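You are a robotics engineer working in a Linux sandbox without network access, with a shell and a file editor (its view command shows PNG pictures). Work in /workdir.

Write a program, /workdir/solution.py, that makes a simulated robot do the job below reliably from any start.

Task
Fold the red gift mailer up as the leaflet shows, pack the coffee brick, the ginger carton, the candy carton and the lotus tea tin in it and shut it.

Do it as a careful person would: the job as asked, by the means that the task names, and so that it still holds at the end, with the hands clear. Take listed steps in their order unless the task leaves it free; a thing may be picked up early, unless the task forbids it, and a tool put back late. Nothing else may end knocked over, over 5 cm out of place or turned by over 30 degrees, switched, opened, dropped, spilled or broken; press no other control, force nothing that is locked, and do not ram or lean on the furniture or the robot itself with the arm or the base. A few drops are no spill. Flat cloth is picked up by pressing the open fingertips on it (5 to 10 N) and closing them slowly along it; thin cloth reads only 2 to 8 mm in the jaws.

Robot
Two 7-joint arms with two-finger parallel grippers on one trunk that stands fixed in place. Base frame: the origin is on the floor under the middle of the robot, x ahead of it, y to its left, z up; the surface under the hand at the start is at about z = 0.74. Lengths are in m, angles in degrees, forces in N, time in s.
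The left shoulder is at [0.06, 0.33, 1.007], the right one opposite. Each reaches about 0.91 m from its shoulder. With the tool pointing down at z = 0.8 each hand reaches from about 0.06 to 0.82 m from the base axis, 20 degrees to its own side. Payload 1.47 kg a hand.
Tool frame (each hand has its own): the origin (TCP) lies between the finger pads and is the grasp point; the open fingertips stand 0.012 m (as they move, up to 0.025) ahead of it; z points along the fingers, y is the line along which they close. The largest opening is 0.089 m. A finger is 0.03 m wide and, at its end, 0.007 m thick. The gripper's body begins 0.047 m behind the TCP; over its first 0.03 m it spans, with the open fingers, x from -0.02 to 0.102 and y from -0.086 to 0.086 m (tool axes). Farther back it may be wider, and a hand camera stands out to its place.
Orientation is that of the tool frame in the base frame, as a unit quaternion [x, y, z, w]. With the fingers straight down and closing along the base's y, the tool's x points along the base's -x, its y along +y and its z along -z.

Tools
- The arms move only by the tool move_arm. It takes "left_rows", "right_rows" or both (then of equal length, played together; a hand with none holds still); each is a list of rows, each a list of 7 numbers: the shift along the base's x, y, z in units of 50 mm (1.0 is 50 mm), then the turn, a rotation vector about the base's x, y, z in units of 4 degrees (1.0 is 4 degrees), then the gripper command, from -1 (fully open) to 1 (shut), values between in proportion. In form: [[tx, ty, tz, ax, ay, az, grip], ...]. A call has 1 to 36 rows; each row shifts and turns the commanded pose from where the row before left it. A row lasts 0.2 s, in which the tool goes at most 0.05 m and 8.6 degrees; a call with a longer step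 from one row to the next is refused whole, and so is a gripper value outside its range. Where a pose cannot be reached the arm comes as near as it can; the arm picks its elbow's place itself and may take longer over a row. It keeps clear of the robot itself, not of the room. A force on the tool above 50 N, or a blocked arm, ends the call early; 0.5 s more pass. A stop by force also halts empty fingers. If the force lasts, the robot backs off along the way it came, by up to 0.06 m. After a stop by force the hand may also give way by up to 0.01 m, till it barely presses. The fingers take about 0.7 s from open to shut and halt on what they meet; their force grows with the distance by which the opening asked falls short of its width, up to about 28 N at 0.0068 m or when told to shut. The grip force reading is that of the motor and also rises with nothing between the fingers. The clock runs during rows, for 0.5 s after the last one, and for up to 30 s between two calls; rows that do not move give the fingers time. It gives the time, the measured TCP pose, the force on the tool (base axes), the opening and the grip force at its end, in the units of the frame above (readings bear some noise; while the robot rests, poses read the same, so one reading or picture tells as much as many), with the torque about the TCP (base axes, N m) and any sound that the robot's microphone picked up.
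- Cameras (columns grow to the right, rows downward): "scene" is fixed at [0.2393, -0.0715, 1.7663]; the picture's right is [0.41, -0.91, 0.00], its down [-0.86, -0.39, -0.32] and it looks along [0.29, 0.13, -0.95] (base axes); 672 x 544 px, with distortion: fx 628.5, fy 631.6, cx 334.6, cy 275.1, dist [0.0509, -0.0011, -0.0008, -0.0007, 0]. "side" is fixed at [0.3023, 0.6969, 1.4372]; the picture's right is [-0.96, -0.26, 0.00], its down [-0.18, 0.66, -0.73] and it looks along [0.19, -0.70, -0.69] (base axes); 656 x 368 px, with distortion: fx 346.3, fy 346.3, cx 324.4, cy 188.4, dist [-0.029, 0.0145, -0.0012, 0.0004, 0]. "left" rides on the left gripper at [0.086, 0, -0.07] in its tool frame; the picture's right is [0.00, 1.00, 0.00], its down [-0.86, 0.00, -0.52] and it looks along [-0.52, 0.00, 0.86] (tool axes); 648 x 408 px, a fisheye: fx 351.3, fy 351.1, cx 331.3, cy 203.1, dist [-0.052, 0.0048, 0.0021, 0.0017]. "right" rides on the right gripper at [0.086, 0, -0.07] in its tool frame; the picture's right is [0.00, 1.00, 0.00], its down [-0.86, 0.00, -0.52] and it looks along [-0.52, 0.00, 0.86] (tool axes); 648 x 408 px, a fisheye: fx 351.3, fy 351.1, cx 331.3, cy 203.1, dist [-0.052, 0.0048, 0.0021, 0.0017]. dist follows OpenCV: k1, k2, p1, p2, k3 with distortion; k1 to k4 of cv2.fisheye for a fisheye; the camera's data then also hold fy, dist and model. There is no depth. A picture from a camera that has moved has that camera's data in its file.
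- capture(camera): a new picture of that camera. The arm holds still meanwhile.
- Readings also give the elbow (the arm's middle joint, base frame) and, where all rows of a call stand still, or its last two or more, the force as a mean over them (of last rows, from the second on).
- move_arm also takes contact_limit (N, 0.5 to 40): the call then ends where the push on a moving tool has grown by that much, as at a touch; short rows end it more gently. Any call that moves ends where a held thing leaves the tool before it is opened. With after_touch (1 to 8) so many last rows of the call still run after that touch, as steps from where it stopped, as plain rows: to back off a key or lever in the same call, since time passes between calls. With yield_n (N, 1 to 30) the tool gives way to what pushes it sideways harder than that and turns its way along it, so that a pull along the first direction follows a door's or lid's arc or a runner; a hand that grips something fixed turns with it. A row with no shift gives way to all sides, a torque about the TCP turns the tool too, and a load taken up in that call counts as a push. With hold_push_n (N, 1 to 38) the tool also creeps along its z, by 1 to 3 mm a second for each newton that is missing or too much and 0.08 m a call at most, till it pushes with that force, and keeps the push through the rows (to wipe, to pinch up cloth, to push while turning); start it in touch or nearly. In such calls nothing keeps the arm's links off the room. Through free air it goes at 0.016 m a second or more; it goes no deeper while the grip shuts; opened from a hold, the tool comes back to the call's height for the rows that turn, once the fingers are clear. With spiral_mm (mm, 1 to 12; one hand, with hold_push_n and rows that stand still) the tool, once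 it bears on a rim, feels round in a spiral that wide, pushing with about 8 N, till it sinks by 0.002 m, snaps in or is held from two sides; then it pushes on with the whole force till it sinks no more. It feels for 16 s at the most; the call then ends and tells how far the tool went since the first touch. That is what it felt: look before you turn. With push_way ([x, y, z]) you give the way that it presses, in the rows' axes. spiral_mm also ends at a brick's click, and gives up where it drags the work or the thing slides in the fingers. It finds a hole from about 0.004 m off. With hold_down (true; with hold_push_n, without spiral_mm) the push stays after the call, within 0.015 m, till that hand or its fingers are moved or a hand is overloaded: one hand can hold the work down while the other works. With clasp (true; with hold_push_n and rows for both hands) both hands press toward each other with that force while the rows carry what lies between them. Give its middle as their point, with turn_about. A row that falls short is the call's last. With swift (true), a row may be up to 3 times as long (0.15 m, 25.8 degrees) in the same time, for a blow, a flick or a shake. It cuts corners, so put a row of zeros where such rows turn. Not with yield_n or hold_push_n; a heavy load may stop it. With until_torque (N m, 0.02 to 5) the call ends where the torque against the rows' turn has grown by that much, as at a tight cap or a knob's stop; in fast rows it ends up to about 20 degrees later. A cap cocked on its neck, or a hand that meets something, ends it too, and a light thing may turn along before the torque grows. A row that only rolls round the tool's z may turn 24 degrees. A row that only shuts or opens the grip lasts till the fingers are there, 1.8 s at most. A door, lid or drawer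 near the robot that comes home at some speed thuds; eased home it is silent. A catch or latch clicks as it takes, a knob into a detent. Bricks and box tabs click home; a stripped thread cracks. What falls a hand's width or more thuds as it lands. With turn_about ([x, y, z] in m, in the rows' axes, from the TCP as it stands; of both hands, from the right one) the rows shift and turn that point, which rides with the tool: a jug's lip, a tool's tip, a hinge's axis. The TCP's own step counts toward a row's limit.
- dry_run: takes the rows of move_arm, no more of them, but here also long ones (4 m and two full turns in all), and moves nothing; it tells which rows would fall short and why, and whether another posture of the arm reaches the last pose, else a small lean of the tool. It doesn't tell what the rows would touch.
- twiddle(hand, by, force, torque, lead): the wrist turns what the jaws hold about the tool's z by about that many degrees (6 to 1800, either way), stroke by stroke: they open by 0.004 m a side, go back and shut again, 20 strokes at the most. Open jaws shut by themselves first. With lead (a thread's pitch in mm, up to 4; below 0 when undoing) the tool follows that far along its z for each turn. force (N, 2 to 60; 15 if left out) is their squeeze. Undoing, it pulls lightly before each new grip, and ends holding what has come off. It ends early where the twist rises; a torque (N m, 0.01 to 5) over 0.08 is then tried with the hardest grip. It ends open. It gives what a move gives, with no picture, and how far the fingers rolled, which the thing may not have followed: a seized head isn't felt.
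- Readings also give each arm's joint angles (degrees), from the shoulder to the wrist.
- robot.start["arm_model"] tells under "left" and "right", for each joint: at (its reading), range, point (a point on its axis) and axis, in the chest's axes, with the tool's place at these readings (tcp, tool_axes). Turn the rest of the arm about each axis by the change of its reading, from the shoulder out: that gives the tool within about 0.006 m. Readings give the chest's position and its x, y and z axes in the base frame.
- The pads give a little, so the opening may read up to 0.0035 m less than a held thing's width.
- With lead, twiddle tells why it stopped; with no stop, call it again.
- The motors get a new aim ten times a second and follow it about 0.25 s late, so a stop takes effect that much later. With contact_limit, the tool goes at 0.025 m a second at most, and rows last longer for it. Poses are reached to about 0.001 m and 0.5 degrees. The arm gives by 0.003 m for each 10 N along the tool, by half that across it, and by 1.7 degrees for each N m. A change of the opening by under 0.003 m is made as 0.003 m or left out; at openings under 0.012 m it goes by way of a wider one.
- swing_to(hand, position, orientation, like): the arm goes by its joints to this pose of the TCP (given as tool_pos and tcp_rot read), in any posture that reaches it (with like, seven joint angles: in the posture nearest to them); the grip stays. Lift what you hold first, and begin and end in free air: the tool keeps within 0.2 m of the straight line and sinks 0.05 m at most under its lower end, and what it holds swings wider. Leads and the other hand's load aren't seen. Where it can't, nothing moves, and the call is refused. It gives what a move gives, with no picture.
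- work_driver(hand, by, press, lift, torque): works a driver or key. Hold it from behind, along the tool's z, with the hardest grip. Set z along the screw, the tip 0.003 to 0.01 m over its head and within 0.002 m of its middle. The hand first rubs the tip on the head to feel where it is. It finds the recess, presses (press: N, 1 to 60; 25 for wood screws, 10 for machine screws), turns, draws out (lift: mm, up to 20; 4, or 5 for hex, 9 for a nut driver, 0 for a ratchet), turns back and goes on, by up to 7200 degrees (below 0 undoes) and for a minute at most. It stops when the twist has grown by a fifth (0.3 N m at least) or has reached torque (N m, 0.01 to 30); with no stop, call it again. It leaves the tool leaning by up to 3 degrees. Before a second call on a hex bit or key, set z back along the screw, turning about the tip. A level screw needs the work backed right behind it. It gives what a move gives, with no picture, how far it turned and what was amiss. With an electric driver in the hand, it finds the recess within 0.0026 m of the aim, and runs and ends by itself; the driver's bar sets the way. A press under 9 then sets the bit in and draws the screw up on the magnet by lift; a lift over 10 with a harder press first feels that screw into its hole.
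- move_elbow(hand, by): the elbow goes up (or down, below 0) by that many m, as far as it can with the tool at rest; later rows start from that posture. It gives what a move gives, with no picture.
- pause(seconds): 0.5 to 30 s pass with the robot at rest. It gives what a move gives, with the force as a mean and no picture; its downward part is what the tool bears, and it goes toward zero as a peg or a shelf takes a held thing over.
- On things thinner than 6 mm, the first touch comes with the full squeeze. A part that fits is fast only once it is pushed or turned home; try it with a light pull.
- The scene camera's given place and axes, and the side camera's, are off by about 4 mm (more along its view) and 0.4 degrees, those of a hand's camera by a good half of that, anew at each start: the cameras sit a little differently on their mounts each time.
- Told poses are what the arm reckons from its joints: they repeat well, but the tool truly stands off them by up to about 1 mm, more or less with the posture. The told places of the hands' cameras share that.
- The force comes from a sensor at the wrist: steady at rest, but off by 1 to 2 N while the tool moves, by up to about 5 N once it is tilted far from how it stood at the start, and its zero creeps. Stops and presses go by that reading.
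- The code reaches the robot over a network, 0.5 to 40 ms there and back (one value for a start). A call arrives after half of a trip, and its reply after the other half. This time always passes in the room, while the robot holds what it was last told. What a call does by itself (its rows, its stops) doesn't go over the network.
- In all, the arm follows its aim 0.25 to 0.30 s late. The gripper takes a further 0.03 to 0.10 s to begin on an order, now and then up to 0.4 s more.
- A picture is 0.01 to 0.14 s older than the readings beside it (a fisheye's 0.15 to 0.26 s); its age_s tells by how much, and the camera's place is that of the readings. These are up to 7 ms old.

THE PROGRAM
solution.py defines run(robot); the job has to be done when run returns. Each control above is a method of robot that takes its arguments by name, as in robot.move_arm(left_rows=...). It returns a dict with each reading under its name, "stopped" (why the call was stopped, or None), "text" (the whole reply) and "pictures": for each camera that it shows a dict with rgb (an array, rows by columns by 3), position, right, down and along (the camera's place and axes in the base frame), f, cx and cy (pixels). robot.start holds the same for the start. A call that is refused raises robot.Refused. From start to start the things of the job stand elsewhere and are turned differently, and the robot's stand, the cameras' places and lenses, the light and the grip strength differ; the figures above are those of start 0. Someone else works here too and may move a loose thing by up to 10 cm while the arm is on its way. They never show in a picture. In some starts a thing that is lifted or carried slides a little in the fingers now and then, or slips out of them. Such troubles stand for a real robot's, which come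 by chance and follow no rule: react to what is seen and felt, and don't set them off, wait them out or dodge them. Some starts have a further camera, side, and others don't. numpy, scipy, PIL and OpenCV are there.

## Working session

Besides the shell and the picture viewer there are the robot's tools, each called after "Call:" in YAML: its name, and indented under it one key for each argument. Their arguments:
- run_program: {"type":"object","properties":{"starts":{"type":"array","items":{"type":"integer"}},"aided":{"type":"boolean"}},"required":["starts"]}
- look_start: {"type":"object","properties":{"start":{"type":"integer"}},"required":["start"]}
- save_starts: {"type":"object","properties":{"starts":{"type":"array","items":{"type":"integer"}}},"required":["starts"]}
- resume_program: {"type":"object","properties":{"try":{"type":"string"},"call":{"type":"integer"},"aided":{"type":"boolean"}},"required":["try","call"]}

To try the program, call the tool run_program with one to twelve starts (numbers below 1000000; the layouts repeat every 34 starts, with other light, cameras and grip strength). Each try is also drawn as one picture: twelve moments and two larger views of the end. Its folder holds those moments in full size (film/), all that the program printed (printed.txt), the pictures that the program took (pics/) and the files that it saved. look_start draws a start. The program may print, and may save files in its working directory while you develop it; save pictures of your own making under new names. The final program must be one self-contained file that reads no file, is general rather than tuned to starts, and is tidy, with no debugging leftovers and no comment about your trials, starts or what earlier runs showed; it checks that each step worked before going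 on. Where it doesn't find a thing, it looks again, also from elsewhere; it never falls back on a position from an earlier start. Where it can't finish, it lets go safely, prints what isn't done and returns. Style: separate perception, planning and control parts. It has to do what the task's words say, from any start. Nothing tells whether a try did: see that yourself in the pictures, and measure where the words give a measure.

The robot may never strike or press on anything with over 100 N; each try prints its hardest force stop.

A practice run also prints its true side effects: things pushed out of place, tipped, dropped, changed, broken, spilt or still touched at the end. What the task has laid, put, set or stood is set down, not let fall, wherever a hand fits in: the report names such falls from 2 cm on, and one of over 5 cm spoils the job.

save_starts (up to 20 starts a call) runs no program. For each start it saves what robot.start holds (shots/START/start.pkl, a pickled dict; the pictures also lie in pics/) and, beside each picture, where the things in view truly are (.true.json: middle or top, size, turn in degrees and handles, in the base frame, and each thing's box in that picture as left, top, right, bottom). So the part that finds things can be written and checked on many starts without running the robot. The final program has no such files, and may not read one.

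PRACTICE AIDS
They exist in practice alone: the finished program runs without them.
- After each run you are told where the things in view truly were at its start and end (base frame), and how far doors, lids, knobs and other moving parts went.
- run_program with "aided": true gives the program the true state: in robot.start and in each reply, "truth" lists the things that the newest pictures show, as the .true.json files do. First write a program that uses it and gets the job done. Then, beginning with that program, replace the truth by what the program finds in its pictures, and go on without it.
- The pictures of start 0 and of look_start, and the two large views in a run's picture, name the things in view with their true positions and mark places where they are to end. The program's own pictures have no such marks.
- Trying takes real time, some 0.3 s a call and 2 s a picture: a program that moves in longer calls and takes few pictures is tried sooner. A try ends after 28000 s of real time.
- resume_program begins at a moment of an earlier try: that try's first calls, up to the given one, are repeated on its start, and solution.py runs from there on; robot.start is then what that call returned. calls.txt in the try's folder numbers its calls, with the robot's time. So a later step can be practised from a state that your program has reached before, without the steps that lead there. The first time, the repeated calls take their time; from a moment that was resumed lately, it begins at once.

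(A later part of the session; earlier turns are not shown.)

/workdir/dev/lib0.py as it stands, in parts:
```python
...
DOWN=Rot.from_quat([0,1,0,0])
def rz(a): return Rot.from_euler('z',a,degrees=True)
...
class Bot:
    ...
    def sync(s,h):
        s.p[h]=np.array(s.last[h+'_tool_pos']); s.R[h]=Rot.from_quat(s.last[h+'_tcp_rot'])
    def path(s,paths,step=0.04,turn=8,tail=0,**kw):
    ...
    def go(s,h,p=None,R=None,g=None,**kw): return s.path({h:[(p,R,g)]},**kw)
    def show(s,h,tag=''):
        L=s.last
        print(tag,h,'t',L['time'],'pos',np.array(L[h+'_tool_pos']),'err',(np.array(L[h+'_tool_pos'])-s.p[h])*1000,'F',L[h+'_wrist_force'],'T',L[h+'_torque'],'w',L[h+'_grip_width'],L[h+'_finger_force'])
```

View /workdir/view/a.png

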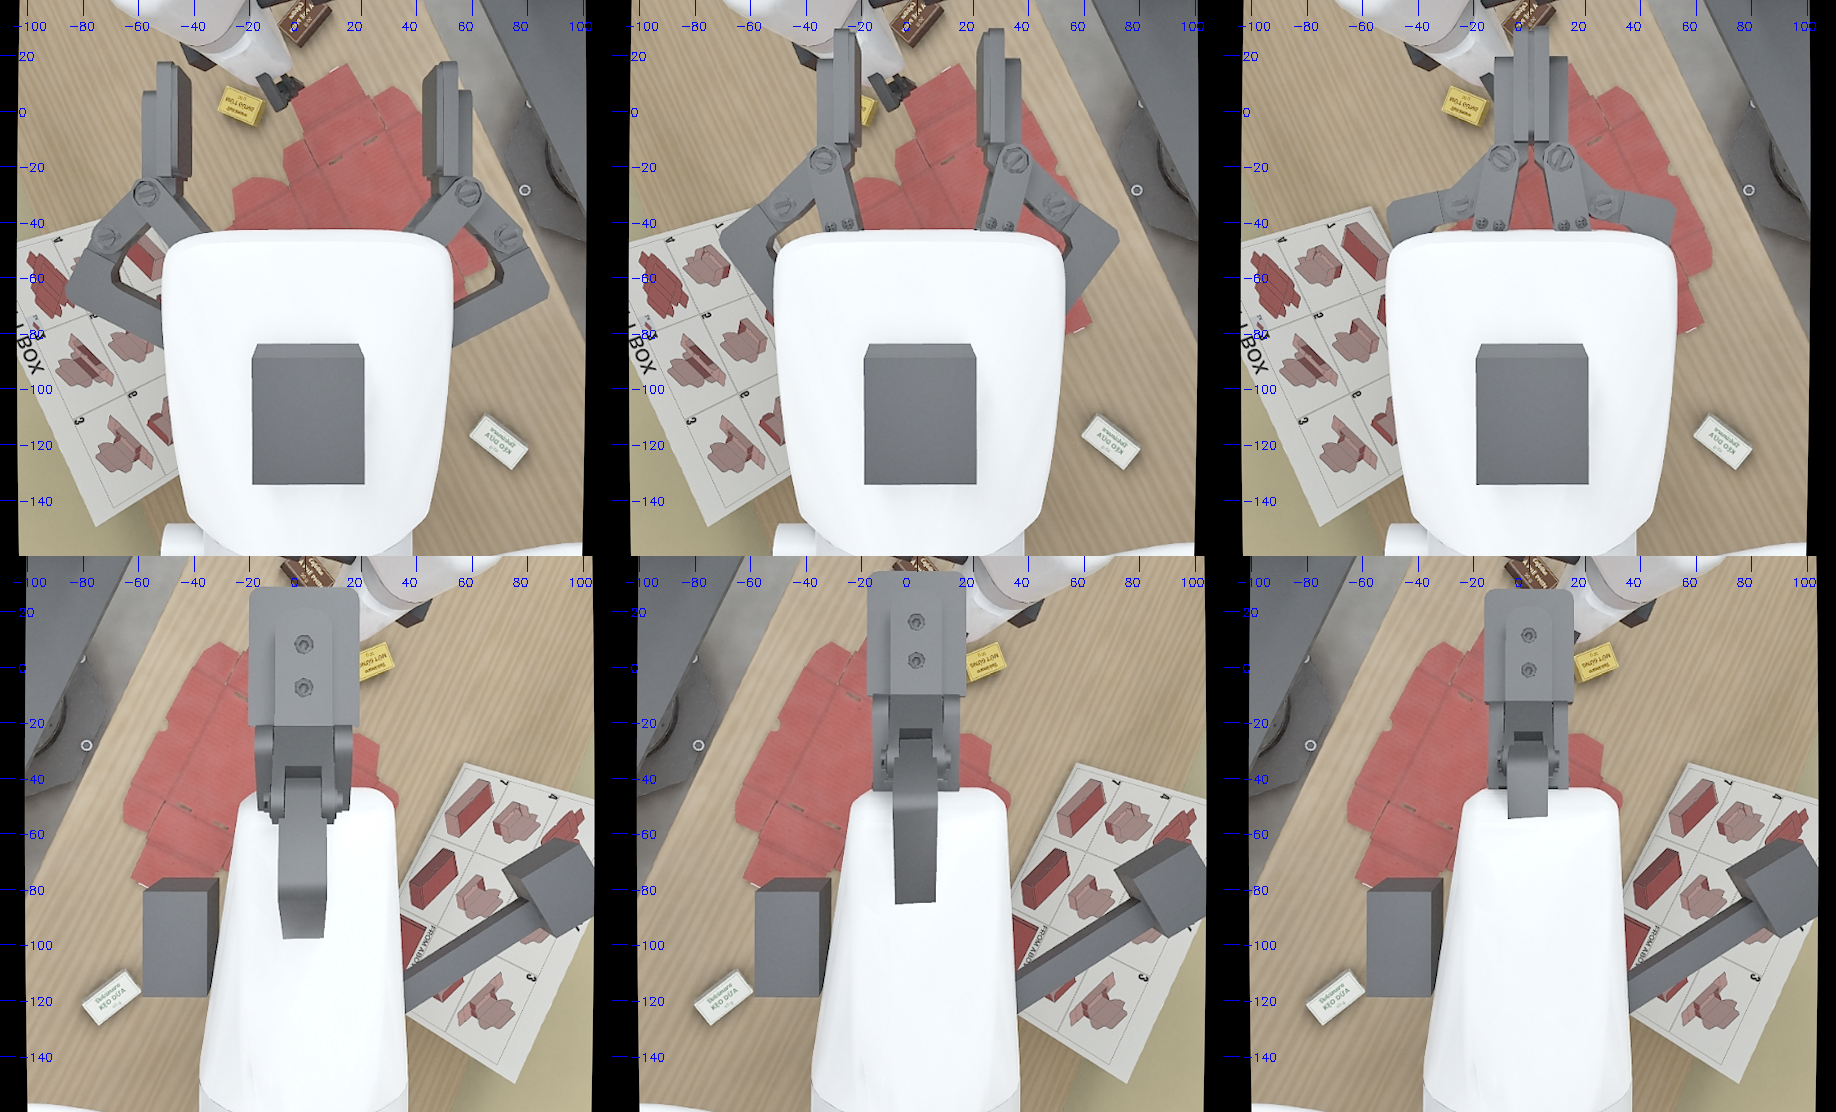

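```bash
cd /workdir; cat >> dev/lib0.py <<'E'
def frame(z,y):
    z=np.array(z,float);z/=np.linalg.norm(z);y=np.array(y,float);y-=z*(y@z);y/=np.linalg.norm(y)
    return Rot.from_matrix(np.stack([np.cross(y,z),y,z],1))
TIP=0.0246
class M:
    def __init__(s,c,yaw): s.c=np.array([c[0],c[1],0.74]); s.R=rz(yaw)
    def p(s,x,y,z): return s.c+s.R.apply(np.array([x,y,z])/1000.)
    def tool(s,tip,z,y,tiplen=TIP):
        R=s.R*frame(z,y); return s.p(*tip)-R.apply([0,0,tiplen]),R
SH={'front wall':'F','back wall':'B','lid':'L','tuck flap':'T','right outer wall':'Ro','right wall top':'Rt','right inner wall':'Ri','left outer wall':'Lo','left wall top':'Lt','left inner wall':'Li','right front ear':'rf','left front ear':'lf','right back ear':'rb','left back ear':'lb','right lid wing':'rw','left lid wing':'lw'}
def state(b,cams=('side',),tag=''):
    T={}
    for c in cams:
        r=b.r.capture(camera=c)
        for t in r.get('truth',[]): T[t['name']]=t
    m=T.get('red gift mailer')
    print('  STATE',tag,(m['centre'],m['yaw'],m['tilt']) if m else None,' '.join(f"{v}={T['red gift mailer '+k]['now']:.0f}" for k,v in SH.items() if 'red gift mailer '+k in T))
    return T
E
cat > dev/e1.py <<'E'
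def run(robot):
    b=Bot(robot)
    m=M([0.429,0.037],-93)
    D=[0,0,-1]
    pl,Rl=m.tool([-40,0,20],[0.3,0,-1],[-1,0,0])
    pr,Rr=m.tool([245,0,20],D,[-1,0,0])
    b.path({'left':[(pl,Rl,1)],'right':[(pr,Rr,1)]},tail=2); b.show('left'); b.show('right')
    pl,Rl=m.tool([-40,0,7],[0.3,0,-1],[-1,0,0])
    pr,Rr=m.tool([245,0,3],D,[-1,0,0])
    b.path({'left':[(pl,Rl,1)],'right':[(pr,Rr,1)]},step=0.005,tail=2); b.show('left'); b.show('right')
    pl,Rl=m.tool([-40,0,2],[0.3,0,-1],[-1,0,0])
    pr,Rr=m.tool([238,0,0.3],D,[-1,0,0])
    b.path({'left':[(pl,Rl,1)],'right':[(pr,Rr,1)]},step=0.001,tail=2); b.show('left'); b.show('right')
    x=238
    while x>228:
        x-=0.7
        b.go('right',*m.tool([x,0,0.3],D,[-1,0,0]),tail=2); b.show('right',x)
        if b.last['right_mean force'][1]<-2.5: break
    state(b)
    x0=x
    for z in (3,6,10,15,20,30,40):
        r=x0-6.5-103.3
        b.go('right',*m.tool([103.3+6.5+np.sqrt(r*r-z*z),0,z],D,[-1,0,0]),step=0.002,tail=2); b.show('right',z)
        state(b)
E
cat dev/lib0.py dev/e1.py > solution.py
```

```text
(no output)
```

Call:
run_program:
  starts: [0]
  aided: true

```text
start 0: the program ran to its end; ended at 30 s after 28 calls; force stops 0; side effects: tet box is still touched; picture: runs/005_start0/film.png
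truly, at the start (base frame, m): red gift mailer middle [0.429, 0.037, 0.741], turned -93.0 degrees; coffee brick middle [0.416, 0.361, 0.753], turned -22.0 degrees; red gift mailer inside top [0.433, 0.037, 0.743], turned -93.0 degrees; ginger carton middle [0.571, 0.282, 0.752], turned -132.0 degrees; candy carton middle [0.409, -0.353, 0.751], turned 60.0 degrees; lotus tea tin middle [0.6, -0.232, 0.753], turned 126.0 degrees; red gift mailer right inner wall middle [0.419, -0.161, 0.741], turned to 0.0 degrees (shut 90.0, open 0.0); red gift mailer right wall top middle [0.421, -0.129, 0.741], turned to 0.0 degrees (shut 90.0, open 0.0); red gift mailer right outer wall middle [0.422, -0.096, 0.741], turned to -0.0 degrees (shut 90.0, open 0.0); red gift mailer right front ear middle [0.334, -0.086, 0.741], turned to -0.0 degrees (shut 90.0, open 0.0); red gift mailer right back ear middle [0.511, -0.094, 0.741], turned to 0.0 degrees (shut 90.0, open 0.0); red gift mailer left wall top middle [0.437, 0.202, 0.741], turned to 0.0 degrees (shut 90.0, open 0.0); red gift mailer left inner wall middle [0.438, 0.235, 0.741], turned to 0.0 degrees (shut 90.0, open 0.0); red gift mailer left outer wall middle [0.435, 0.17, 0.741], turned to -0.0 degrees (shut 90.0, open 0.0); red gift mailer left front ear middle [0.346, 0.168, 0.741], turned to -0.0 degrees (shut 90.0, open 0.0); red gift mailer left back ear middle [0.524, 0.159, 0.741], turned to 0.0 degrees (shut 90.0, open 0.0)
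truly, at the end (base frame, m): red gift mailer middle [0.429, 0.038, 0.741], turned -93.0 degrees; coffee brick middle [0.416, 0.361, 0.753], turned -22.0 degrees; red gift mailer inside top [0.433, 0.038, 0.743], turned -93.0 degrees; ginger carton middle [0.571, 0.282, 0.752], turned -132.0 degrees; candy carton middle [0.409, -0.353, 0.751], turned 60.0 degrees; lotus tea tin middle [0.6, -0.232, 0.753], turned 126.0 degrees; red gift mailer right inner wall middle [0.419, -0.16, 0.743], turned to 1.2 degrees (shut 90.0, open 0.0); red gift mailer right wall top middle [0.421, -0.128, 0.742], turned to 1.0 degrees (shut 90.0, open 0.0); red gift mailer left outer wall middle [0.436, 0.171, 0.742], turned to 0.0 degrees (shut 90.0, open 0.0); red gift mailer back wall middle [0.519, 0.033, 0.741], turned to -0.0 degrees (shut 90.0, open 0.0); red gift mailer front wall middle [0.34, 0.043, 0.742], turned to 0.0 degrees (shut 90.0, open 0.0); red gift mailer right outer wall middle [0.423, -0.095, 0.741], turned to -0.0 degrees (shut 90.0, open 0.0); red gift mailer left back ear middle [0.524, 0.16, 0.742], turned to 0.0 degrees (shut 90.0, open 0.0); red gift mailer left wall top middle [0.438, 0.204, 0.742], turned to -0.0 degrees (shut 90.0, open 0.0); red gift mailer left front ear middle [0.347, 0.169, 0.742], turned to 0.0 degrees (shut 90.0, open 0.0); red gift mailer right front ear middle [0.334, -0.084, 0.742], turned to 0.0 degrees (shut 90.0, open 0.0)
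truly, parts that move: red gift mailer right inner wall turns from 90 (shut) to 0 (open) degrees: 0 at the start, 0 to 1.5 on the way, 1.2 at the end; red gift mailer right wall top turns from 90 (shut) to 0 (open) degrees: 0 at the start, 0 to 1.7 on the way, 1 at the end; red gift mailer right outer wall turns from 90 (shut) to 0 (open) degrees: -0 at the start, -0 to 2.9 on the way, -0 at the end; red gift mailer right front ear turns from 90 (shut) to 0 (open) degrees: -0 at the start, -0 to -0 on the way, 0 at the end; red gift mailer right back ear turns from 90 (shut) to 0 (open) degrees: 0 at the start, 0 to 0 on the way, 0 at the end; red gift mailer left wall top turns from 90 (shut) to 0 (open) degrees: 0 at the start, 0 to 0 on the way, -0 at the end; red gift mailer left inner wall turns from 90 (shut) to 0 (open) degrees: 0 at the start, 0 to 0 on the way, 0 at the end; red gift mailer left outer wall turns from 90 (shut) to 0 (open) degrees: -0 at the start, -0 to -0 on the way, 0 at the end
000000000006 right t 12.9 pos [ 0.4157 -0.1962  0.7648] err [-1.0272  0.9786 -0.1   ] F [-0.1, -0.1, -0.1] T [0.01, 0.01, 0.01] w 0.0 22.5
233.80000000000007 right t 14.1 pos [ 0.4158 -0.1962  0.7648] err [-0.9639  0.2796 -0.1   ] F [0.0, 0.0, 0.0] T [0.0, 0.0, 0.01] w 0.0 22.7
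233.10000000000008 right t 15.2 pos [ 0.4162 -0.1948  0.7649] err [-0.6005  0.9805  0.    ] F [0.1, 0.0, 0.0] T [-0.01, 0.02, 0.0] w 0.0 22.8
232.4000000000001 right t 16.4 pos [ 0.4159 -0.1943  0.7649] err [-0.9371  0.7815  0.    ] F [0.6, -1.4, -0.1] T [-0.02, -0.01, -0.02] w 0.0 23.0
231.7000000000001 right t 17.5 pos [ 0.4158 -0.1946  0.7649] err [-1.0738 -0.2175  0.    ] F [0.7, -1.5, -0.1] T [-0.03, -0.01, -0.02] w 0.0 23.1
231.0000000000001 right t 18.6 pos [ 0.4158 -0.1944  0.7649] err [-1.1104 -0.7166  0.    ] F [-0.3, -2.8, 0.8] T [-0.09, 0.0, -0.01] w 0.0 23.0
  STATE  ([0.429, 0.037, 0.741], -93.0, 0) F=0 B=-0 Ro=0 Rt=-0 Ri=-0 Lo=0 Lt=-0 rf=0 lf=0 lb=0
3 right t 20.0 pos [ 0.4159 -0.1936  0.7675] err [-1.0123  0.0463 -0.1   ] F [-0.1, -2.7, -0.1] T [-0.04, 0.0, -0.01] w 0.0 23.3
  STATE  ([0.429, 0.037, 0.741], -93.0, 0) F=0 B=-0 Ro=1 Rt=0 Ri=0 Lo=0 Lt=-0 rf=0 lf=0 lb=0
6 right t 21.4 pos [ 0.416  -0.1931  0.7707] err [-0.9182  0.435   0.1   ] F [-0.8, -1.9, -0.1] T [-0.06, 0.0, 0.0] w 0.0 23.0
  STATE  ([0.429, 0.038, 0.741], -93.0, 0) F=0 B=-0 Ro=2 Rt=1 Ri=1 Lo=0 Lt=-0 rf=0 lf=0 lb=0
10 right t 22.9 pos [ 0.416  -0.1926  0.7748] err [-0.932   0.6707  0.2   ] F [0.1, -1.1, 0.0] T [-0.03, 0.02, -0.01] w 0.0 22.5
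  STATE  ([0.429, 0.038, 0.741], -93.0, 0) F=0 B=-0 Ro=3 Rt=2 Ri=2 Lo=0 Lt=-0 rf=0 lf=0 lb=0
15 right t 24.4 pos [ 0.4156 -0.1922  0.7797] err [-1.3592  0.5529  0.1   ] F [0.0, 0.2, 0.1] T [-0.03, 0.02, 0.0] w 0.0 22.8
  STATE  ([0.429, 0.038, 0.741], -93.0, 0) F=0 B=-0 Ro=-0 Rt=1 Ri=1 Lo=0 Lt=-0 rf=0 lf=0 lb=0
20 right t 26.0 pos [ 0.4162 -0.1908  0.7847] err [-0.7974  1.2241  0.1   ] F [-0.1, 0.0, 0.0] T [-0.02, -0.01, -0.01] w 0.0 22.6
  STATE  ([0.429, 0.038, 0.741], -93.0, 0) F=0 B=-0 Ro=0 Rt=1 Ri=1 Lo=0 Lt=-0 rf=0 lf=0 lb=0
30 right t 28.2 pos [ 0.4162 -0.1884  0.795 ] err [-0.9078  1.517   0.4   ] F [0.0, 0.2, 0.0] T [-0.03, 0.01, 0.0] w 0.0 22.0
  STATE  ([0.429, 0.038, 0.741], -93.0, 0) F=0 B=-0 Ro=0 Rt=1 Ri=1 Lo=0 Lt=-0 rf=0 lf=0 lb=0
40 right t 30.3 pos [ 0.4162 -0.1862  0.8053] err [-1.0658  0.7018  0.7   ] F [-0.1, 0.1, 0.1] T [-0.03, 0.0, -0.01] w 0.0 22.7
  STATE  ([0.429, 0.038, 0.741], -93.0, 0) F=0 B=-0 Ro=-0 Rt=1 Ri=1 Lo=0 Lt=-0 rf=0 lf=0 lb=0
```

```bash
cd /workdir; head -8 runs/005_start0/printed.txt; python3 -c "import mujoco" ; python3 -c "import matplotlib"; python3 -c "import numba"; which gcc g++ cc
cat > dev/e1.py <<'E'
def run(robot):
    b=Bot(robot)
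    m=M([0.429,0.037],-93)
    D=[0,0,-1]; Y=[-1,0,0]
    ZL=[0.5,-0.3,-1]
    pl,Rl=m.tool([-70,20,20],ZL,Y)
    pr,Rr=m.tool([60,-145,20],D,Y)
    b.path({'left':[(pl,Rl,1)],'right':[(pr,Rr,1)]},tail=2); b.show('left'); b.show('right')
    pl,Rl=m.tool([-70,20,12],ZL,Y)
    pr,Rr=m.tool([60,-139,0.3],D,Y)
    b.path({'left':[(pl,Rl,1)],'right':[(pr,Rr,1)]},step=0.004,tail=2); b.show('left'); b.show('right')
    r=robot.move_arm(left_rows=[[0,0,0,0,0,0,1]]*12,hold_push_n=10,hold_down=True); b.last=r; print(r['text'][-300:]); b.show('left')
    w=m.R.apply([0,1,0]).tolist()
    try:
        r=robot.move_arm(right_rows=[[0,0,0,0,0,0,1]]*8,hold_push_n=3,push_way=w); b.last=r; print(r['text'][-300:]); b.sync('right'); b.show('right'); b.show('left')
        for i in range(4):
            r=robot.move_arm(right_rows=[[0,0,0.025,0,0,0,1]]*8,hold_push_n=3,push_way=w); b.last=r; print(r['stopped']); b.sync('right'); b.show('right')
            state(b,('scene',))
    except robot.Refused as e: print(e)
E
cat dev/lib0.py dev/e1.py > solution.py
```

```text
 left t 3.0 pos [0.4313 0.0835 0.7838] err [-0.1634 -0.5043  0.2375] F [0.1, 0.2, -0.2] T [-0.04, 0.02, 0.0] w 0.0 22.1
 right t 3.0 pos [ 0.4158 -0.207   0.7843] err [-0.3777  0.6642 -0.3   ] F [0.0, 0.1, 0.1] T [-0.03, 0.0, 0.0] w 0.0 22.6
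 left t 4.7 pos [0.4314 0.0838 0.7706] err [-0.0634 -0.2043  0.0375] F [0.0, -0.1, 0.0] T [0.01, -0.01, 0.01] w 0.0 21.2
 right t 4.7 pos [ 0.4163 -0.2069  0.7674] err [ 0.1223  0.7642 -0.2   ] F [-0.2, -0.1, 0.3] T [0.0, -0.03, 0.01] w 0.0 22.6
 left t 7.2 pos [0.4322 0.0838 0.767 ] err [ 0.7366 -0.2043  1.4375] F [-1.2, 0.8, 4.4] T [0.03, 0.02, 0.01] w 0.0 22.1
 right t 7.2 pos [ 0.4156 -0.2     0.7648] err [-0.944   0.6738 -0.1   ] F [-0.1, 0.0, -0.1] T [-0.01, -0.02, 0.0] w 0.0 22.7
237.3 right t 8.4 pos [ 0.4163 -0.1995  0.7649] err [-0.2807  0.4748  0.    ] F [0.0, 0.0, 0.0] T [-0.03, -0.01, 0.01] w 0.0 22.2
236.60000000000002 right t 9.5 pos [ 0.4158 -0.1987  0.7646] err [-0.8173  0.5757 -0.3   ] F [-0.2, 0.0, -0.1] T [-0.02, -0.02, 0.0] w 0.0 22.5
Traceback (most recent call last):
  File "<string>", line 1, in <module>
    import matplotlib
ModuleNotFoundError: No module named 'matplotlib'
Traceback (most recent call last):
  File "<string>", line 1, in <module>
    import numba
ModuleNotFoundError: No module named 'numba'
which: no gcc in (/usr/local/sbin:/usr/local/bin:/usr/sbin:/usr/bin:/sbin:/bin)
which: no g++ in (/usr/local/sbin:/usr/local/bin:/usr/sbin:/usr/bin:/sbin:/bin)
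which: no cc in (/usr/local/sbin:/usr/local/bin:/usr/sbin:/usr/bin:/sbin:/bin)
```

Call:
run_program:
  starts: [0]
  aided: true

```text
start 0: the program ran to its end; ended at 20 s after 12 calls; force stops 0; side effects: tet box is still touched; picture: runs/006_start0/film.png
truly, at the start (base frame, m): red gift mailer middle [0.429, 0.037, 0.741], turned -93.0 degrees; coffee brick middle [0.416, 0.361, 0.753], turned -22.0 degrees; red gift mailer inside top [0.433, 0.037, 0.743], turned -93.0 degrees; ginger carton middle [0.571, 0.282, 0.752], turned -132.0 degrees; candy carton middle [0.409, -0.353, 0.751], turned 60.0 degrees; lotus tea tin middle [0.6, -0.232, 0.753], turned 126.0 degrees; red gift mailer right inner wall middle [0.419, -0.161, 0.741], turned to 0.0 degrees (shut 90.0, open 0.0); red gift mailer right wall top middle [0.421, -0.129, 0.741], turned to 0.0 degrees (shut 90.0, open 0.0); red gift mailer right outer wall middle [0.422, -0.096, 0.741], turned to -0.0 degrees (shut 90.0, open 0.0); red gift mailer right front ear middle [0.334, -0.086, 0.741], turned to -0.0 degrees (shut 90.0, open 0.0); red gift mailer right back ear middle [0.511, -0.094, 0.741], turned to 0.0 degrees (shut 90.0, open 0.0); red gift mailer left wall top middle [0.437, 0.202, 0.741], turned to 0.0 degrees (shut 90.0, open 0.0); red gift mailer left inner wall middle [0.438, 0.235, 0.741], turned to 0.0 degrees (shut 90.0, open 0.0); red gift mailer left outer wall middle [0.435, 0.17, 0.741], turned to -0.0 degrees (shut 90.0, open 0.0); red gift mailer left front ear middle [0.346, 0.168, 0.741], turned to -0.0 degrees (shut 90.0, open 0.0); red gift mailer left back ear middle [0.524, 0.159, 0.741], turned to 0.0 degrees (shut 90.0, open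 0.0)
truly, at the end (base frame, m): red gift mailer middle [0.431, 0.034, 0.741], turned -92.0 degrees; coffee brick middle [0.416, 0.361, 0.753], turned -22.0 degrees; red gift mailer inside top [0.435, 0.034, 0.743], turned -92.0 degrees; ginger carton middle [0.571, 0.282, 0.752], turned -132.0 degrees; candy carton middle [0.409, -0.353, 0.751], turned 60.0 degrees; lotus tea tin middle [0.6, -0.232, 0.753], turned 126.0 degrees; red gift mailer left outer wall middle [0.435, 0.167, 0.742], turned to 0.0 degrees (shut 90.0, open 0.0); red gift mailer left back ear middle [0.524, 0.158, 0.742], turned to 0.0 degrees (shut 90.0, open 0.0); red gift mailer front wall middle [0.341, 0.038, 0.742], turned to 0.8 degrees (shut 90.0, open 0.0); red gift mailer left wall top middle [0.437, 0.2, 0.742], turned to -0.0 degrees (shut 90.0, open 0.0); red gift mailer right front ear middle [0.338, -0.089, 0.742], turned to 0.0 degrees (shut 90.0, open 0.0); red gift mailer back wall middle [0.521, 0.031, 0.741], turned to 0.0 degrees (shut 90.0, open 0.0); red gift mailer left inner wall middle [0.438, 0.232, 0.742], turned to -0.0 degrees (shut 90.0, open 0.0); red gift mailer left front ear middle [0.347, 0.164, 0.742], turned to 0.0 degrees (shut 90.0, open 0.0); red gift mailer right outer wall middle [0.426, -0.099, 0.742], turned to -0.0 degrees (shut 90.0, open 0.0); red gift mailer left lid wing middle [0.614, 0.142, 0.742], turned to 0.0 degrees (shut 90.0, open 0.0)
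truly, parts that move: red gift mailer right inner wall turns from 90 (shut) to 0 (open) degrees: 0 at the start, 0 to 0 on the way, 0 at the end; red gift mailer right wall top turns from 90 (shut) to 0 (open) degrees: 0 at the start, 0 to 0 on the way, 0 at the end; red gift mailer right outer wall turns from 90 (shut) to 0 (open) degrees: -0 at the start, -0 to -0 on the way, -0 at the end; red gift mailer right front ear turns from 90 (shut) to 0 (open) degrees: -0 at the start, -0 to -0 on the way, 0 at the end; red gift mailer right back ear turns from 90 (shut) to 0 (open) degrees: 0 at the start, 0 to 0 on the way, 0 at the end; red gift mailer left wall top turns from 90 (shut) to 0 (open) degrees: 0 at the start, 0 to 0 on the way, -0 at the end; red gift mailer left inner wall turns from 90 (shut) to 0 (open) degrees: 0 at the start, 0 to 0 on the way, -0 at the end; red gift mailer left outer wall turns from 90 (shut) to 0 (open) degrees: -0 at the start, -0 to -0 on the way, 0 at the end
 left t 3.8 pos [0.4595 0.1162 0.7811] err [-0.0588  0.0653 -0.1512] F [0.1, 0.0, 0.2] T [0.0, 0.0, 0.0] w 0.0 22.1
 right t 3.8 pos [ 0.2808 -0.0153  0.7847] err [-0.2586  0.0291  0.1   ] F [-0.2, 0.0, 0.1] T [-0.02, -0.03, 0.0] w 0.0 22.6
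 left t 6.0 pos [0.4592 0.1166 0.7732] err [-0.3588  0.4653 -0.0512] F [0.1, -0.1, 0.1] T [0.01, 0.01, 0.0] w 0.0 22.4
 right t 6.0 pos [ 0.2864 -0.0162  0.7648] err [-0.6503 -0.5569 -0.1   ] F [0.0, 0.0, 0.1] T [-0.01, -0.01, 0.0] w 0.0 22.7
er_force: 22.7
right_joint angles: [96.0, 11.3, -39.6, 146.0, 16.8, 26.0, -135.6]
right_elbow: [0.0829, -0.2301, 1.2857]
left joints allow a turn about the tool's z of: [50.0, -360.0]
chest position: [-0.0001, 0.0, 1.0071]
chest axes: [[1.0, 0.0, 0.0002], [0.0, 1.0, -0.0001], [-0.0002, 0.0001, 1.0]]
 left t 8.9 pos [0.4586 0.1132 0.7695] err [-0.9588 -2.9347 -3.7512] F [-0.2, 4.2, 9.6] T [0.01, -0.03, 0.02] w 0.0 22.6
ht_finger_force: 22.5
right_joint angles: [94.7, 12.1, -39.2, 145.1, 17.5, 26.6, -137.0]
right_elbow: [0.085, -0.2259, 1.2849]
right joints allow a turn about the tool's z of: [350.0, -40.0]
chest position: [-0.0002, 0.0, 1.0071]
chest axes: [[1.0, 0.0, 0.0002], [0.0, 1.0, 0.0], [-0.0002, 0.0, 1.0]]
 right t 11.1 pos [ 0.2935 -0.0169  0.7647] err [0. 0. 0.] F [-3.0, -1.2, 0.8] T [-0.02, 0.03, -0.01] w 0.0 22.5
 left t 11.1 pos [0.4588 0.113  0.7695] err [-0.7588 -3.1347 -3.7512] F [0.2, 3.2, 9.2] T [0.07, -0.05, 0.01] w 0.0 22.7
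None
 right t 13.2 pos [ 0.2996 -0.0168  0.7749] err [0. 0. 0.] F [-0.2, -0.1, 0.1] T [0.01, -0.03, 0.0] w 0.0 23.4
  STATE  ([0.431, 0.034, 0.741], -92.0, 0) F=1 B=-0 Ro=0 Lo=0 Lt=-0 Li=-0 rf=0 lf=0 lb=0 lw=0
None
 right t 15.3 pos [ 0.3095 -0.0174  0.7843] err [0. 0. 0.] F [-0.1, 0.1, -0.1] T [-0.01, 0.0, 0.0] w 0.0 23.0
  STATE  ([0.431, 0.034, 0.741], -92.0, 0) F=1 B=-0 Ro=-0 Lo=0 Lt=-0 Li=-0 rf=0 lf=0 lb=0 lw=0
None
 right t 17.5 pos [ 0.3188 -0.0181  0.7937] err [0. 0. 0.] F [-0.1, 0.0, -0.2] T [0.0, -0.02, 0.01] w 0.0 23.2
  STATE  ([0.431, 0.034, 0.741], -92.0, 0) F=1 B=0 Ro=-0 Lo=0 Lt=-0 Li=-0 rf=0 lf=0 lb=0 lw=0
None
 right t 19.7 pos [ 0.3288 -0.0184  0.8038] err [0. 0. 0.] F [-0.1, -0.1, -0.2] T [0.0, -0.01, 0.01] w 0.0 22.5
  STATE  ([0.431, 0.034, 0.741], -92.0, 0) F=1 B=0 Ro=-0 Lo=0 Lt=-0 Li=-0 rf=0 lf=0 lb=0 lw=0
```

```bash
cd /workdir; python3 -c "
import mujoco; print(mujoco.__version__)
import scipy, cv2, numpy; print(scipy.__version__, cv2.__version__, numpy.__version__)"
```

```text
3.10.0
1.16.1 4.12.0 2.3.5
```

```bash
cd /workdir; cat >> dev/lib0.py <<'E'
def tipm(b,m,h,tiplen=TIP):
    p=np.array(b.last[h+'_tool_pos'])+Rot.from_quat(b.last[h+'_tcp_rot']).apply([0,0,tiplen])
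    return m.R.inv().apply(p-m.c)*1000
def rep(b,m,h,tag=''):
    L=b.last; F=L.get(h+'_mean force',L[h+'_wrist_force'])
    print(tag,h[0],'t',L['time'],'tip',np.round(tipm(b,m,h),1),'F',np.round(m.R.inv().apply(F),2),L['stopped'] or '')
E
cat > dev/e1.py <<'E'
def run(robot):
    b=Bot(robot)
    m=M([0.429,0.037],-93)
    D=[0,0,-1]; Y=[-1,0,0]
    ZL=[0.3,0,-1]
    b.path({'left':[(*m.tool([-20,-20,20],ZL,Y),1)],'right':[(*m.tool([170,-83,20],D,Y),1)]},tail=2)
    b.path({'left':[(*m.tool([-20,-20,7],ZL,Y),1)],'right':[(*m.tool([166,-83,2],D,Y),1)]},step=0.004,tail=2)
    b.path({'left':[(*m.tool([-20,-20,1],ZL,Y),1)],'right':[(*m.tool([165,-83,0.3],D,Y),1)]},step=0.001,tail=2)
    rep(b,m,'left');rep(b,m,'right')
    w=m.R.apply([-1,0,0]).tolist()
    b.last=robot.move_arm(right_rows=[[0,0,0,0,0,0,1]]*8,hold_push_n=2.5,push_way=w); b.sync('right'); rep(b,m,'right')
    for i in range(5):
        b.last=robot.move_arm(right_rows=[[0,0,0.02,0,0,0,1]]*8,hold_push_n=2.5,push_way=w); b.sync('right'); rep(b,m,'right')
        state(b,('scene',))
    for x,z in ((125,40),(100,40),(80,35),(65,25),(55,10)):
        b.go('right',*m.tool([x,-83,z],D,Y),step=0.005,tail=3); rep(b,m,'right'); state(b,('scene',),'bent')
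        b.go('right',*m.tool([x+45,-83,z+(20 if x<90 else 0)],D,Y),step=0.01,tail=3); rep(b,m,'right'); state(b,('scene',),'free')
    b.go('right',*m.tool([170,-83,60],D,Y),step=0.01,tail=3); state(b,('scene',),'free')
    robot.pause(seconds=10); state(b,('scene',),'later')
E
cat dev/lib0.py dev/e1.py > solution.py
```

```text
(no output)
```

Call:
run_program:
  starts: [0]
  aided: true

```text
start 0: the program ran to its end; ended at 61 s after 38 calls; force stops 0; side effects: tet box is still touched; picture: runs/007_start0/film.png
truly, at the start (base frame, m): red gift mailer middle [0.429, 0.037, 0.741], turned -93.0 degrees; coffee brick middle [0.416, 0.361, 0.753], turned -22.0 degrees; red gift mailer inside top [0.433, 0.037, 0.743], turned -93.0 degrees; ginger carton middle [0.571, 0.282, 0.752], turned -132.0 degrees; candy carton middle [0.409, -0.353, 0.751], turned 60.0 degrees; lotus tea tin middle [0.6, -0.232, 0.753], turned 126.0 degrees; red gift mailer right inner wall middle [0.419, -0.161, 0.741], turned to 0.0 degrees (shut 90.0, open 0.0); red gift mailer right wall top middle [0.421, -0.129, 0.741], turned to 0.0 degrees (shut 90.0, open 0.0); red gift mailer right outer wall middle [0.422, -0.096, 0.741], turned to -0.0 degrees (shut 90.0, open 0.0); red gift mailer right front ear middle [0.334, -0.086, 0.741], turned to -0.0 degrees (shut 90.0, open 0.0); red gift mailer right back ear middle [0.511, -0.094, 0.741], turned to 0.0 degrees (shut 90.0, open 0.0); red gift mailer left wall top middle [0.437, 0.202, 0.741], turned to 0.0 degrees (shut 90.0, open 0.0); red gift mailer left inner wall middle [0.438, 0.235, 0.741], turned to 0.0 degrees (shut 90.0, open 0.0); red gift mailer left outer wall middle [0.435,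 0.17, 0.741], turned to -0.0 degrees (shut 90.0, open 0.0); red gift mailer left front ear middle [0.346, 0.168, 0.741], turned to -0.0 degrees (shut 90.0, open 0.0); red gift mailer left back ear middle [0.524, 0.159, 0.741], turned to 0.0 degrees (shut 90.0, open 0.0)
truly, at the end (base frame, m): red gift mailer middle [0.429, 0.037, 0.741], turned -93.0 degrees; coffee brick middle [0.416, 0.361, 0.753], turned -22.0 degrees; red gift mailer inside top [0.433, 0.036, 0.743], turned -93.0 degrees; ginger carton middle [0.571, 0.282, 0.752], turned -132.0 degrees; candy carton middle [0.409, -0.353, 0.751], turned 60.0 degrees; lotus tea tin middle [0.6, -0.232, 0.753], turned 126.0 degrees; red gift mailer front wall middle [0.34, 0.041, 0.742], turned to 0.0 degrees (shut 90.0, open 0.0); red gift mailer right front ear middle [0.334, -0.086, 0.742], turned to -0.0 degrees (shut 90.0, open 0.0); red gift mailer left outer wall middle [0.436, 0.169, 0.741], turned to 0.0 degrees (shut 90.0, open 0.0); red gift mailer back wall middle [0.519, 0.032, 0.741], turned to -0.0 degrees (shut 90.0, open 0.0); red gift mailer right wall top middle [0.421, -0.129, 0.741], turned to -0.0 degrees (shut 90.0, open 0.0); red gift mailer right inner wall middle [0.42, -0.161, 0.741], turned to 0.0 degrees (shut 90.0, open 0.0); red gift mailer left front ear middle [0.347, 0.168, 0.742], turned to 0.0 degrees (shut 90.0, open 0.0); red gift mailer right outer wall middle [0.423, -0.096, 0.741], turned to 0.0 degrees (shut 90.0, open 0.0); red gift mailer left wall top middle [0.437, 0.202, 0.741], turned to -0.0 degrees (shut 90.0, open 0.0); red gift mailer left back ear middle [0.524, 0.159, 0.742], turned to 0.0 degrees (shut 90.0, open 0.0)
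truly, parts that move: red gift mailer right inner wall turns from 90 (shut) to 0 (open) degrees: 0 at the start, 0 to 0 on the way, 0 at the end; red gift mailer right wall top turns from 90 (shut) to 0 (open) degrees: 0 at the start, 0 to 0 on the way, -0 at the end; red gift mailer right outer wall turns from 90 (shut) to 0 (open) degrees: -0 at the start, -0 to -0 on the way, 0 at the end; red gift mailer right front ear turns from 90 (shut) to 0 (open) degrees: -0 at the start, -0 to -0 on the way, -0 at the end; red gift mailer right back ear turns from 90 (shut) to 0 (open) degrees: 0 at the start, 0 to 0 on the way, 0 at the end; red gift mailer left wall top turns from 90 (shut) to 0 (open) degrees: 0 at the start, 0 to 0 on the way, -0 at the end; red gift mailer left inner wall turns from 90 (shut) to 0 (open) degrees: 0 at the start, 0 to 0 on the way, 0 at the end; red gift mailer left outer wall turns from 90 (shut) to 0 (open) degrees: -0 at the start, -0 to -0 on the way, 0 at the end
 -83.6   8.7] F [-0.09 -0.2   0.  ] 
  STATE  ([0.429, 0.037, 0.741], -93.0, 0) F=0 B=-0 Ro=0 Rt=-0 Ri=-0 Lo=0 Lt=-0 rf=-0 lf=0 lb=0
 r t 13.6 tip [147.5 -83.6  16.6] F [-0.09 -0.11 -0.1 ] 
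  STATE  ([0.429, 0.037, 0.741], -93.0, 0) F=0 B=-0 Ro=0 Rt=-0 Ri=-0 Lo=0 Lt=-0 rf=-0 lf=0 lb=0
 r t 15.7 tip [139.3 -83.7  24.9] F [0.1  0.01 0.  ] 
  STATE  ([0.429, 0.037, 0.741], -93.0, 0) F=0 B=-0 Ro=0 Rt=-0 Ri=-0 Lo=0 Lt=-0 rf=-0 lf=0 lb=0
 r t 17.9 tip [130.4 -83.7  32.5] F [ 0.01 -0.2  -0.1 ] 
  STATE  ([0.429, 0.037, 0.741], -93.0, 0) F=0 B=-0 Ro=0 Rt=-0 Ri=-0 Lo=0 Lt=-0 rf=-0 lf=0 lb=0
 r t 20.0 tip [121.6 -84.2  40.8] F [ 0.11 -0.09  0.  ] 
  STATE  ([0.429, 0.037, 0.741], -93.0, 0) F=0 B=-0 Ro=0 Rt=-0 Ri=-0 Lo=0 Lt=-0 rf=-0 lf=0 lb=0
 r t 21.4 tip [125.1 -82.4  39.9] F [-0.06 -0.11  0.17] 
  STATE bent ([0.429, 0.037, 0.741], -93.0, 0) F=0 B=-0 Ro=0 Rt=-0 Ri=-0 Lo=0 Lt=-0 rf=-0 lf=0 lb=0
 r t 23.5 tip [170.5 -82.8  40. ] F [ 0.06 -0.02  0.13] 
  STATE free ([0.429, 0.037, 0.741], -93.0, 0) F=0 B=-0 Ro=0 Rt=-0 Ri=-0 Lo=0 Lt=-0 rf=-0 lf=0 lb=0
 r t 27.7 tip [100.4 -83.4  39.9] F [0.08 0.   0.06] 
  STATE bent ([0.429, 0.037, 0.741], -93.0, 0) F=0 B=-0 Ro=0 Rt=-0 Ri=-0 Lo=0 Lt=-0 rf=-0 lf=0 lb=0
 r t 29.8 tip [144.7 -83.6  39.8] F [ 0.02 -0.12  0.16] 
  STATE free ([0.429, 0.037, 0.741], -93.0, 0) F=0 B=-0 Ro=0 Rt=-0 Ri=-0 Lo=0 Lt=-0 rf=-0 lf=0 lb=0
 r t 33.8 tip [ 80.7 -84.3  34.5] F [-0.12 -0.03  0.28] 
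  STATE bent ([0.429, 0.037, 0.741], -93.0, 0) F=0 B=-0 Ro=0 Rt=-0 Ri=0 Lo=0 Lt=-0 rf=-0 lf=0 lb=0
 r t 36.0 tip [125.4 -84.2  54.3] F [ 0.06 -0.02  0.16] 
  STATE free ([0.429, 0.037, 0.741], -93.0, 0) F=0 B=-0 Ro=0 Rt=-0 Ri=0 Lo=0 Lt=-0 rf=0 lf=0 lb=0
 r t 39.9 tip [ 65.4 -84.6  24.1] F [-0.18 -0.19  0.05] 
  STATE bent ([0.429, 0.037, 0.741], -93.0, 0) F=0 B=-0 Ro=0 Rt=-0 Ri=-0 Lo=0 Lt=-0 rf=0 lf=0 lb=0
 r t 42.0 tip [110.6 -84.6  44.9] F [ 0.01 -0.2   0.13] 
  STATE free ([0.429, 0.037, 0.741], -93.0, 0) F=0 B=-0 Ro=0 Rt=-0 Ri=-0 Lo=0 Lt=-0 rf=0 lf=0 lb=0
 r t 46.0 tip [ 55.5 -84.8   9.7] F [-0.24 -0.17  0.21] 
  STATE bent ([0.429, 0.037, 0.741], -93.0, 0) F=0 B=-0 Ro=0 Rt=-0 Ri=-0 Lo=0 Lt=-0 rf=0 lf=0 lb=0
 r t 48.2 tip [101.2 -85.   29.8] F [-0.22 -0.14  0.07] 
  STATE free ([0.429, 0.037, 0.741], -93.0, 0) F=0 B=-0 Ro=0 Rt=-0 Ri=-0 Lo=0 Lt=-0 rf=0 lf=0 lb=0
  STATE free ([0.429, 0.037, 0.741], -93.0, 0) F=0 B=-0 Ro=0 Rt=-0 Ri=0 Lo=0 Lt=-0 rf=0 lf=0 lb=0
  STATE later ([0.429, 0.037, 0.741], -93.0, 0) F=0 B=-0 Ro=0 Rt=-0 Ri=0 Lo=0 Lt=-0 rf=-0 lf=0 lb=0
```

```bash
cd /workdir; head -5 runs/007_start0/printed.txt
```

```text
 l t 7.1 tip [-19.7 -19.4   3.1] F [-0.85 -2.08  6.38] 
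 r t 7.1 tip [164.6 -84.1   0.5] F [-0.1   0.01  0.03] 
 r t 9.3 tip [160.9 -83.6   1.5] F [ 1.67 -0.83  3.03] 
 r t 11.4 tip [155.3 -83.6   8.7] F [-0.09 -0.2   0.  ] 
  STATE  ([0.429, 0.037, 0.741], -93.0, 0) F=0 B=-0 Ro=0 Rt=-0 Ri=-0 Lo=0 Lt=-0 rf=-0 lf=0 lb=0
```

```bash
cd /workdir; cat > dev/e1.py <<'E'
def run(robot):
    b=Bot(robot)
    m=M([0.36,-0.25],-90)
    b.go('right',[0.45,-0.25,0.9],DOWN,1,tail=2)
    m=M([0.50,-0.25],-90)
    for kind,angs in (('thin',(0,5,10,15,20,30,40,50,60,0,-10,-20,-30)),('wide',(0,-5,-10,-20,-30,-45,10,20))):
      for a in angs:
        s,c=np.sin(np.radians(a)),np.cos(np.radians(a))
        z,y,hw=([-s,0,-c],[-c,0,s],6.5) if kind=='thin' else ([0,-s,-c],[-1,0,0],15.5)
        b.go('right',*m.tool([0,0,hw*abs(s)+6],z,y),step=0.02)
        b.go('right',*m.tool([0,0,hw*abs(s)+0.5],z,y),step=0.003)
        b.last=robot.move_arm(right_rows=[[0,0,0,0,0,0,1]]*7,hold_push_n=3,push_way=[0,0,-1]); b.sync('right')
        R=Rot.from_quat(b.last['right_tcp_rot']).as_matrix()
        print(kind,a,'tipz %.2f'%tipm(b,m,'right')[2],'up',np.round(R[2],3),b.last['right_mean force'])
        b.go('right',*m.tool([0,0,hw*abs(s)+8],z,y),step=0.02)
E
cat dev/lib0.py dev/e1.py > solution.py; python3 - <<'E'
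from PIL import Image
import numpy as np
a=np.array(Image.open('runs/004_start0/pics/006_scene.png'))
Image.fromarray((255*(a/255.)**0.5).astype(np.uint8)).crop((120,170,280,380)).resize((960,1260),Image.BICUBIC).save('view/a.png')
E
```

```text
(no output)
```

Call:
run_program:
  starts: [0]

```text
start 0: the program ran to its end; ended at 101 s after 85 calls; force stops 0; side effects: none; picture: runs/008_start0/film.png
truly, at the start (base frame, m): red gift mailer middle [0.429, 0.037, 0.741], turned -93.0 degrees; coffee brick middle [0.416, 0.361, 0.753], turned -22.0 degrees; red gift mailer inside top [0.433, 0.037, 0.743], turned -93.0 degrees; ginger carton middle [0.571, 0.282, 0.752], turned -132.0 degrees; candy carton middle [0.409, -0.353, 0.751], turned 60.0 degrees; lotus tea tin middle [0.6, -0.232, 0.753], turned 126.0 degrees; red gift mailer right inner wall middle [0.419, -0.161, 0.741], turned to 0.0 degrees (shut 90.0, open 0.0); red gift mailer right wall top middle [0.421, -0.129, 0.741], turned to 0.0 degrees (shut 90.0, open 0.0); red gift mailer right outer wall middle [0.422, -0.096, 0.741], turned to -0.0 degrees (shut 90.0, open 0.0); red gift mailer right front ear middle [0.334, -0.086, 0.741], turned to -0.0 degrees (shut 90.0, open 0.0); red gift mailer right back ear middle [0.511, -0.094, 0.741], turned to 0.0 degrees (shut 90.0, open 0.0); red gift mailer left wall top middle [0.437, 0.202, 0.741], turned to 0.0 degrees (shut 90.0, open 0.0); red gift mailer left inner wall middle [0.438, 0.235, 0.741], turned to 0.0 degrees (shut 90.0, open 0.0); red gift mailer left outer wall middle [0.435, 0.17, 0.741], turned to -0.0 degrees (shut 90.0, open 0.0); red gift mailer left front ear middle [0.346, 0.168, 0.741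], turned to -0.0 degrees (shut 90.0, open 0.0); red gift mailer left back ear middle [0.524, 0.159, 0.741], turned to 0.0 degrees (shut 90.0, open 0.0)
truly, at the end (base frame, m): red gift mailer middle [0.429, 0.037, 0.741], turned -93.0 degrees; coffee brick middle [0.416, 0.361, 0.753], turned -22.0 degrees; red gift mailer inside top [0.433, 0.037, 0.743], turned -93.0 degrees; ginger carton middle [0.571, 0.282, 0.752], turned -132.0 degrees; candy carton middle [0.409, -0.353, 0.751], turned 60.0 degrees; lotus tea tin middle [0.6, -0.232, 0.753], turned 126.0 degrees; red gift mailer right inner wall middle [0.419, -0.161, 0.741], turned to 0.0 degrees (shut 90.0, open 0.0); red gift mailer right wall top middle [0.421, -0.129, 0.741], turned to 0.0 degrees (shut 90.0, open 0.0); red gift mailer right back ear middle [0.511, -0.094, 0.741], turned to 0.0 degrees (shut 90.0, open 0.0); red gift mailer right outer wall middle [0.422, -0.096, 0.741], turned to -0.0 degrees (shut 90.0, open 0.0); red gift mailer right lid wing middle [0.603, -0.086, 0.741], turned to 0.0 degrees (shut 90.0, open 0.0); red gift mailer right front ear middle [0.334, -0.086, 0.741], turned to -0.0 degrees (shut 90.0, open 0.0); red gift mailer back wall middle [0.519, 0.032, 0.741], turned to -0.0 degrees (shut 90.0, open 0.0); red gift mailer lid middle [0.607, 0.028, 0.741], turned to -0.0 degrees (shut 90.0, open 0.0); red gift mailer left wall top middle [0.437, 0.202, 0.741], turned to 0.0 degrees (shut 90.0, open 0.0); red gift mailer left inner wall middle [0.438, 0.235, 0.741], turned to 0.0 degrees (shut 90.0, open 0.0)
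truly, parts that move: red gift mailer right inner wall turns from 90 (shut) to 0 (open) degrees: 0 at the start, 0 to 0 on the way, 0 at the end; red gift mailer right wall top turns from 90 (shut) to 0 (open) degrees: 0 at the start, 0 to 0 on the way, 0 at the end; red gift mailer right outer wall turns from 90 (shut) to 0 (open) degrees: -0 at the start, -0 to -0 on the way, -0 at the end; red gift mailer right front ear turns from 90 (shut) to 0 (open) degrees: -0 at the start, -0 to -0 on the way, -0 at the end; red gift mailer right back ear turns from 90 (shut) to 0 (open) degrees: 0 at the start, 0 to 0 on the way, 0 at the end; red gift mailer left wall top turns from 90 (shut) to 0 (open) degrees: 0 at the start, 0 to 0 on the way, 0 at the end; red gift mailer left inner wall turns from 90 (shut) to 0 (open) degrees: 0 at the start, 0 to 0 on the way, 0 at the end; red gift mailer left outer wall turns from 90 (shut) to 0 (open) degrees: -0 at the start, -0 to -0 on the way, -0 at the end
thin 0 tipz 0.20 up [-0.    -0.002 -1.   ] [-1.37, -0.5, 3.15]
thin 5 tipz 0.30 up [-0.     0.092 -0.996] [-1.14, -0.19, 3.1]
thin 10 tipz 0.75 up [ 0.001  0.167 -0.986] [-1.07, -0.3, 3.17]
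thin 15 tipz 1.16 up [-0.001  0.262 -0.965] [-0.54, 0.17, 2.79]
thin 20 tipz 1.76 up [-0.002  0.339 -0.941] [-0.49, -0.02, 3.02]
thin 30 tipz 2.35 up [-0.002  0.504 -0.864] [-0.81, -0.04, 3.11]
thin 40 tipz 3.05 up [ 0.001  0.643 -0.766] [-0.82, 0.28, 2.81]
thin 50 tipz 5.26 up [ 0.003  0.765 -0.644] [-0.89, 1.07, 2.71]
thin 60 tipz 12.86 up [ 0.     0.865 -0.501] [-0.04, -0.1, 5.0]
thin 0 tipz 0.10 up [-0.     0.002 -1.   ] [-0.45, -0.43, 2.83]
thin -10 tipz 0.67 up [ 0.004 -0.173 -0.985] [-0.27, -0.39, 2.92]
thin -20 tipz 1.59 up [ 0.002 -0.343 -0.939] [-1.15, -0.58, 3.07]
thin -30 tipz 2.05 up [-0.001 -0.497 -0.868] [-1.3, -0.5, 2.85]
wide 0 tipz 0.10 up [-0.002 -0.006 -1.   ] [-1.05, -0.48, 3.19]
wide -5 tipz 1.40 up [-0.088  0.006 -0.996] [-1.26, -0.09, 2.74]
wide -10 tipz 2.78 up [-0.175 -0.001 -0.985] [-0.56, -0.83, 3.01]
wide -20 tipz 5.07 up [-0.341 -0.002 -0.94 ] [-0.92, -0.5, 2.85]
wide -30 tipz 7.62 up [-0.502  0.001 -0.865] [-1.28, 0.07, 3.1]
wide -45 tipz 10.54 up [-0.704 -0.001 -0.71 ] [-1.27, -0.53, 3.03]
wide 10 tipz 2.87 up [ 0.173 -0.002 -0.985] [-0.75, 1.16, 2.64]
wide 20 tipz 5.06 up [ 0.339  0.001 -0.941] [-0.64, -0.63, 2.99]
```

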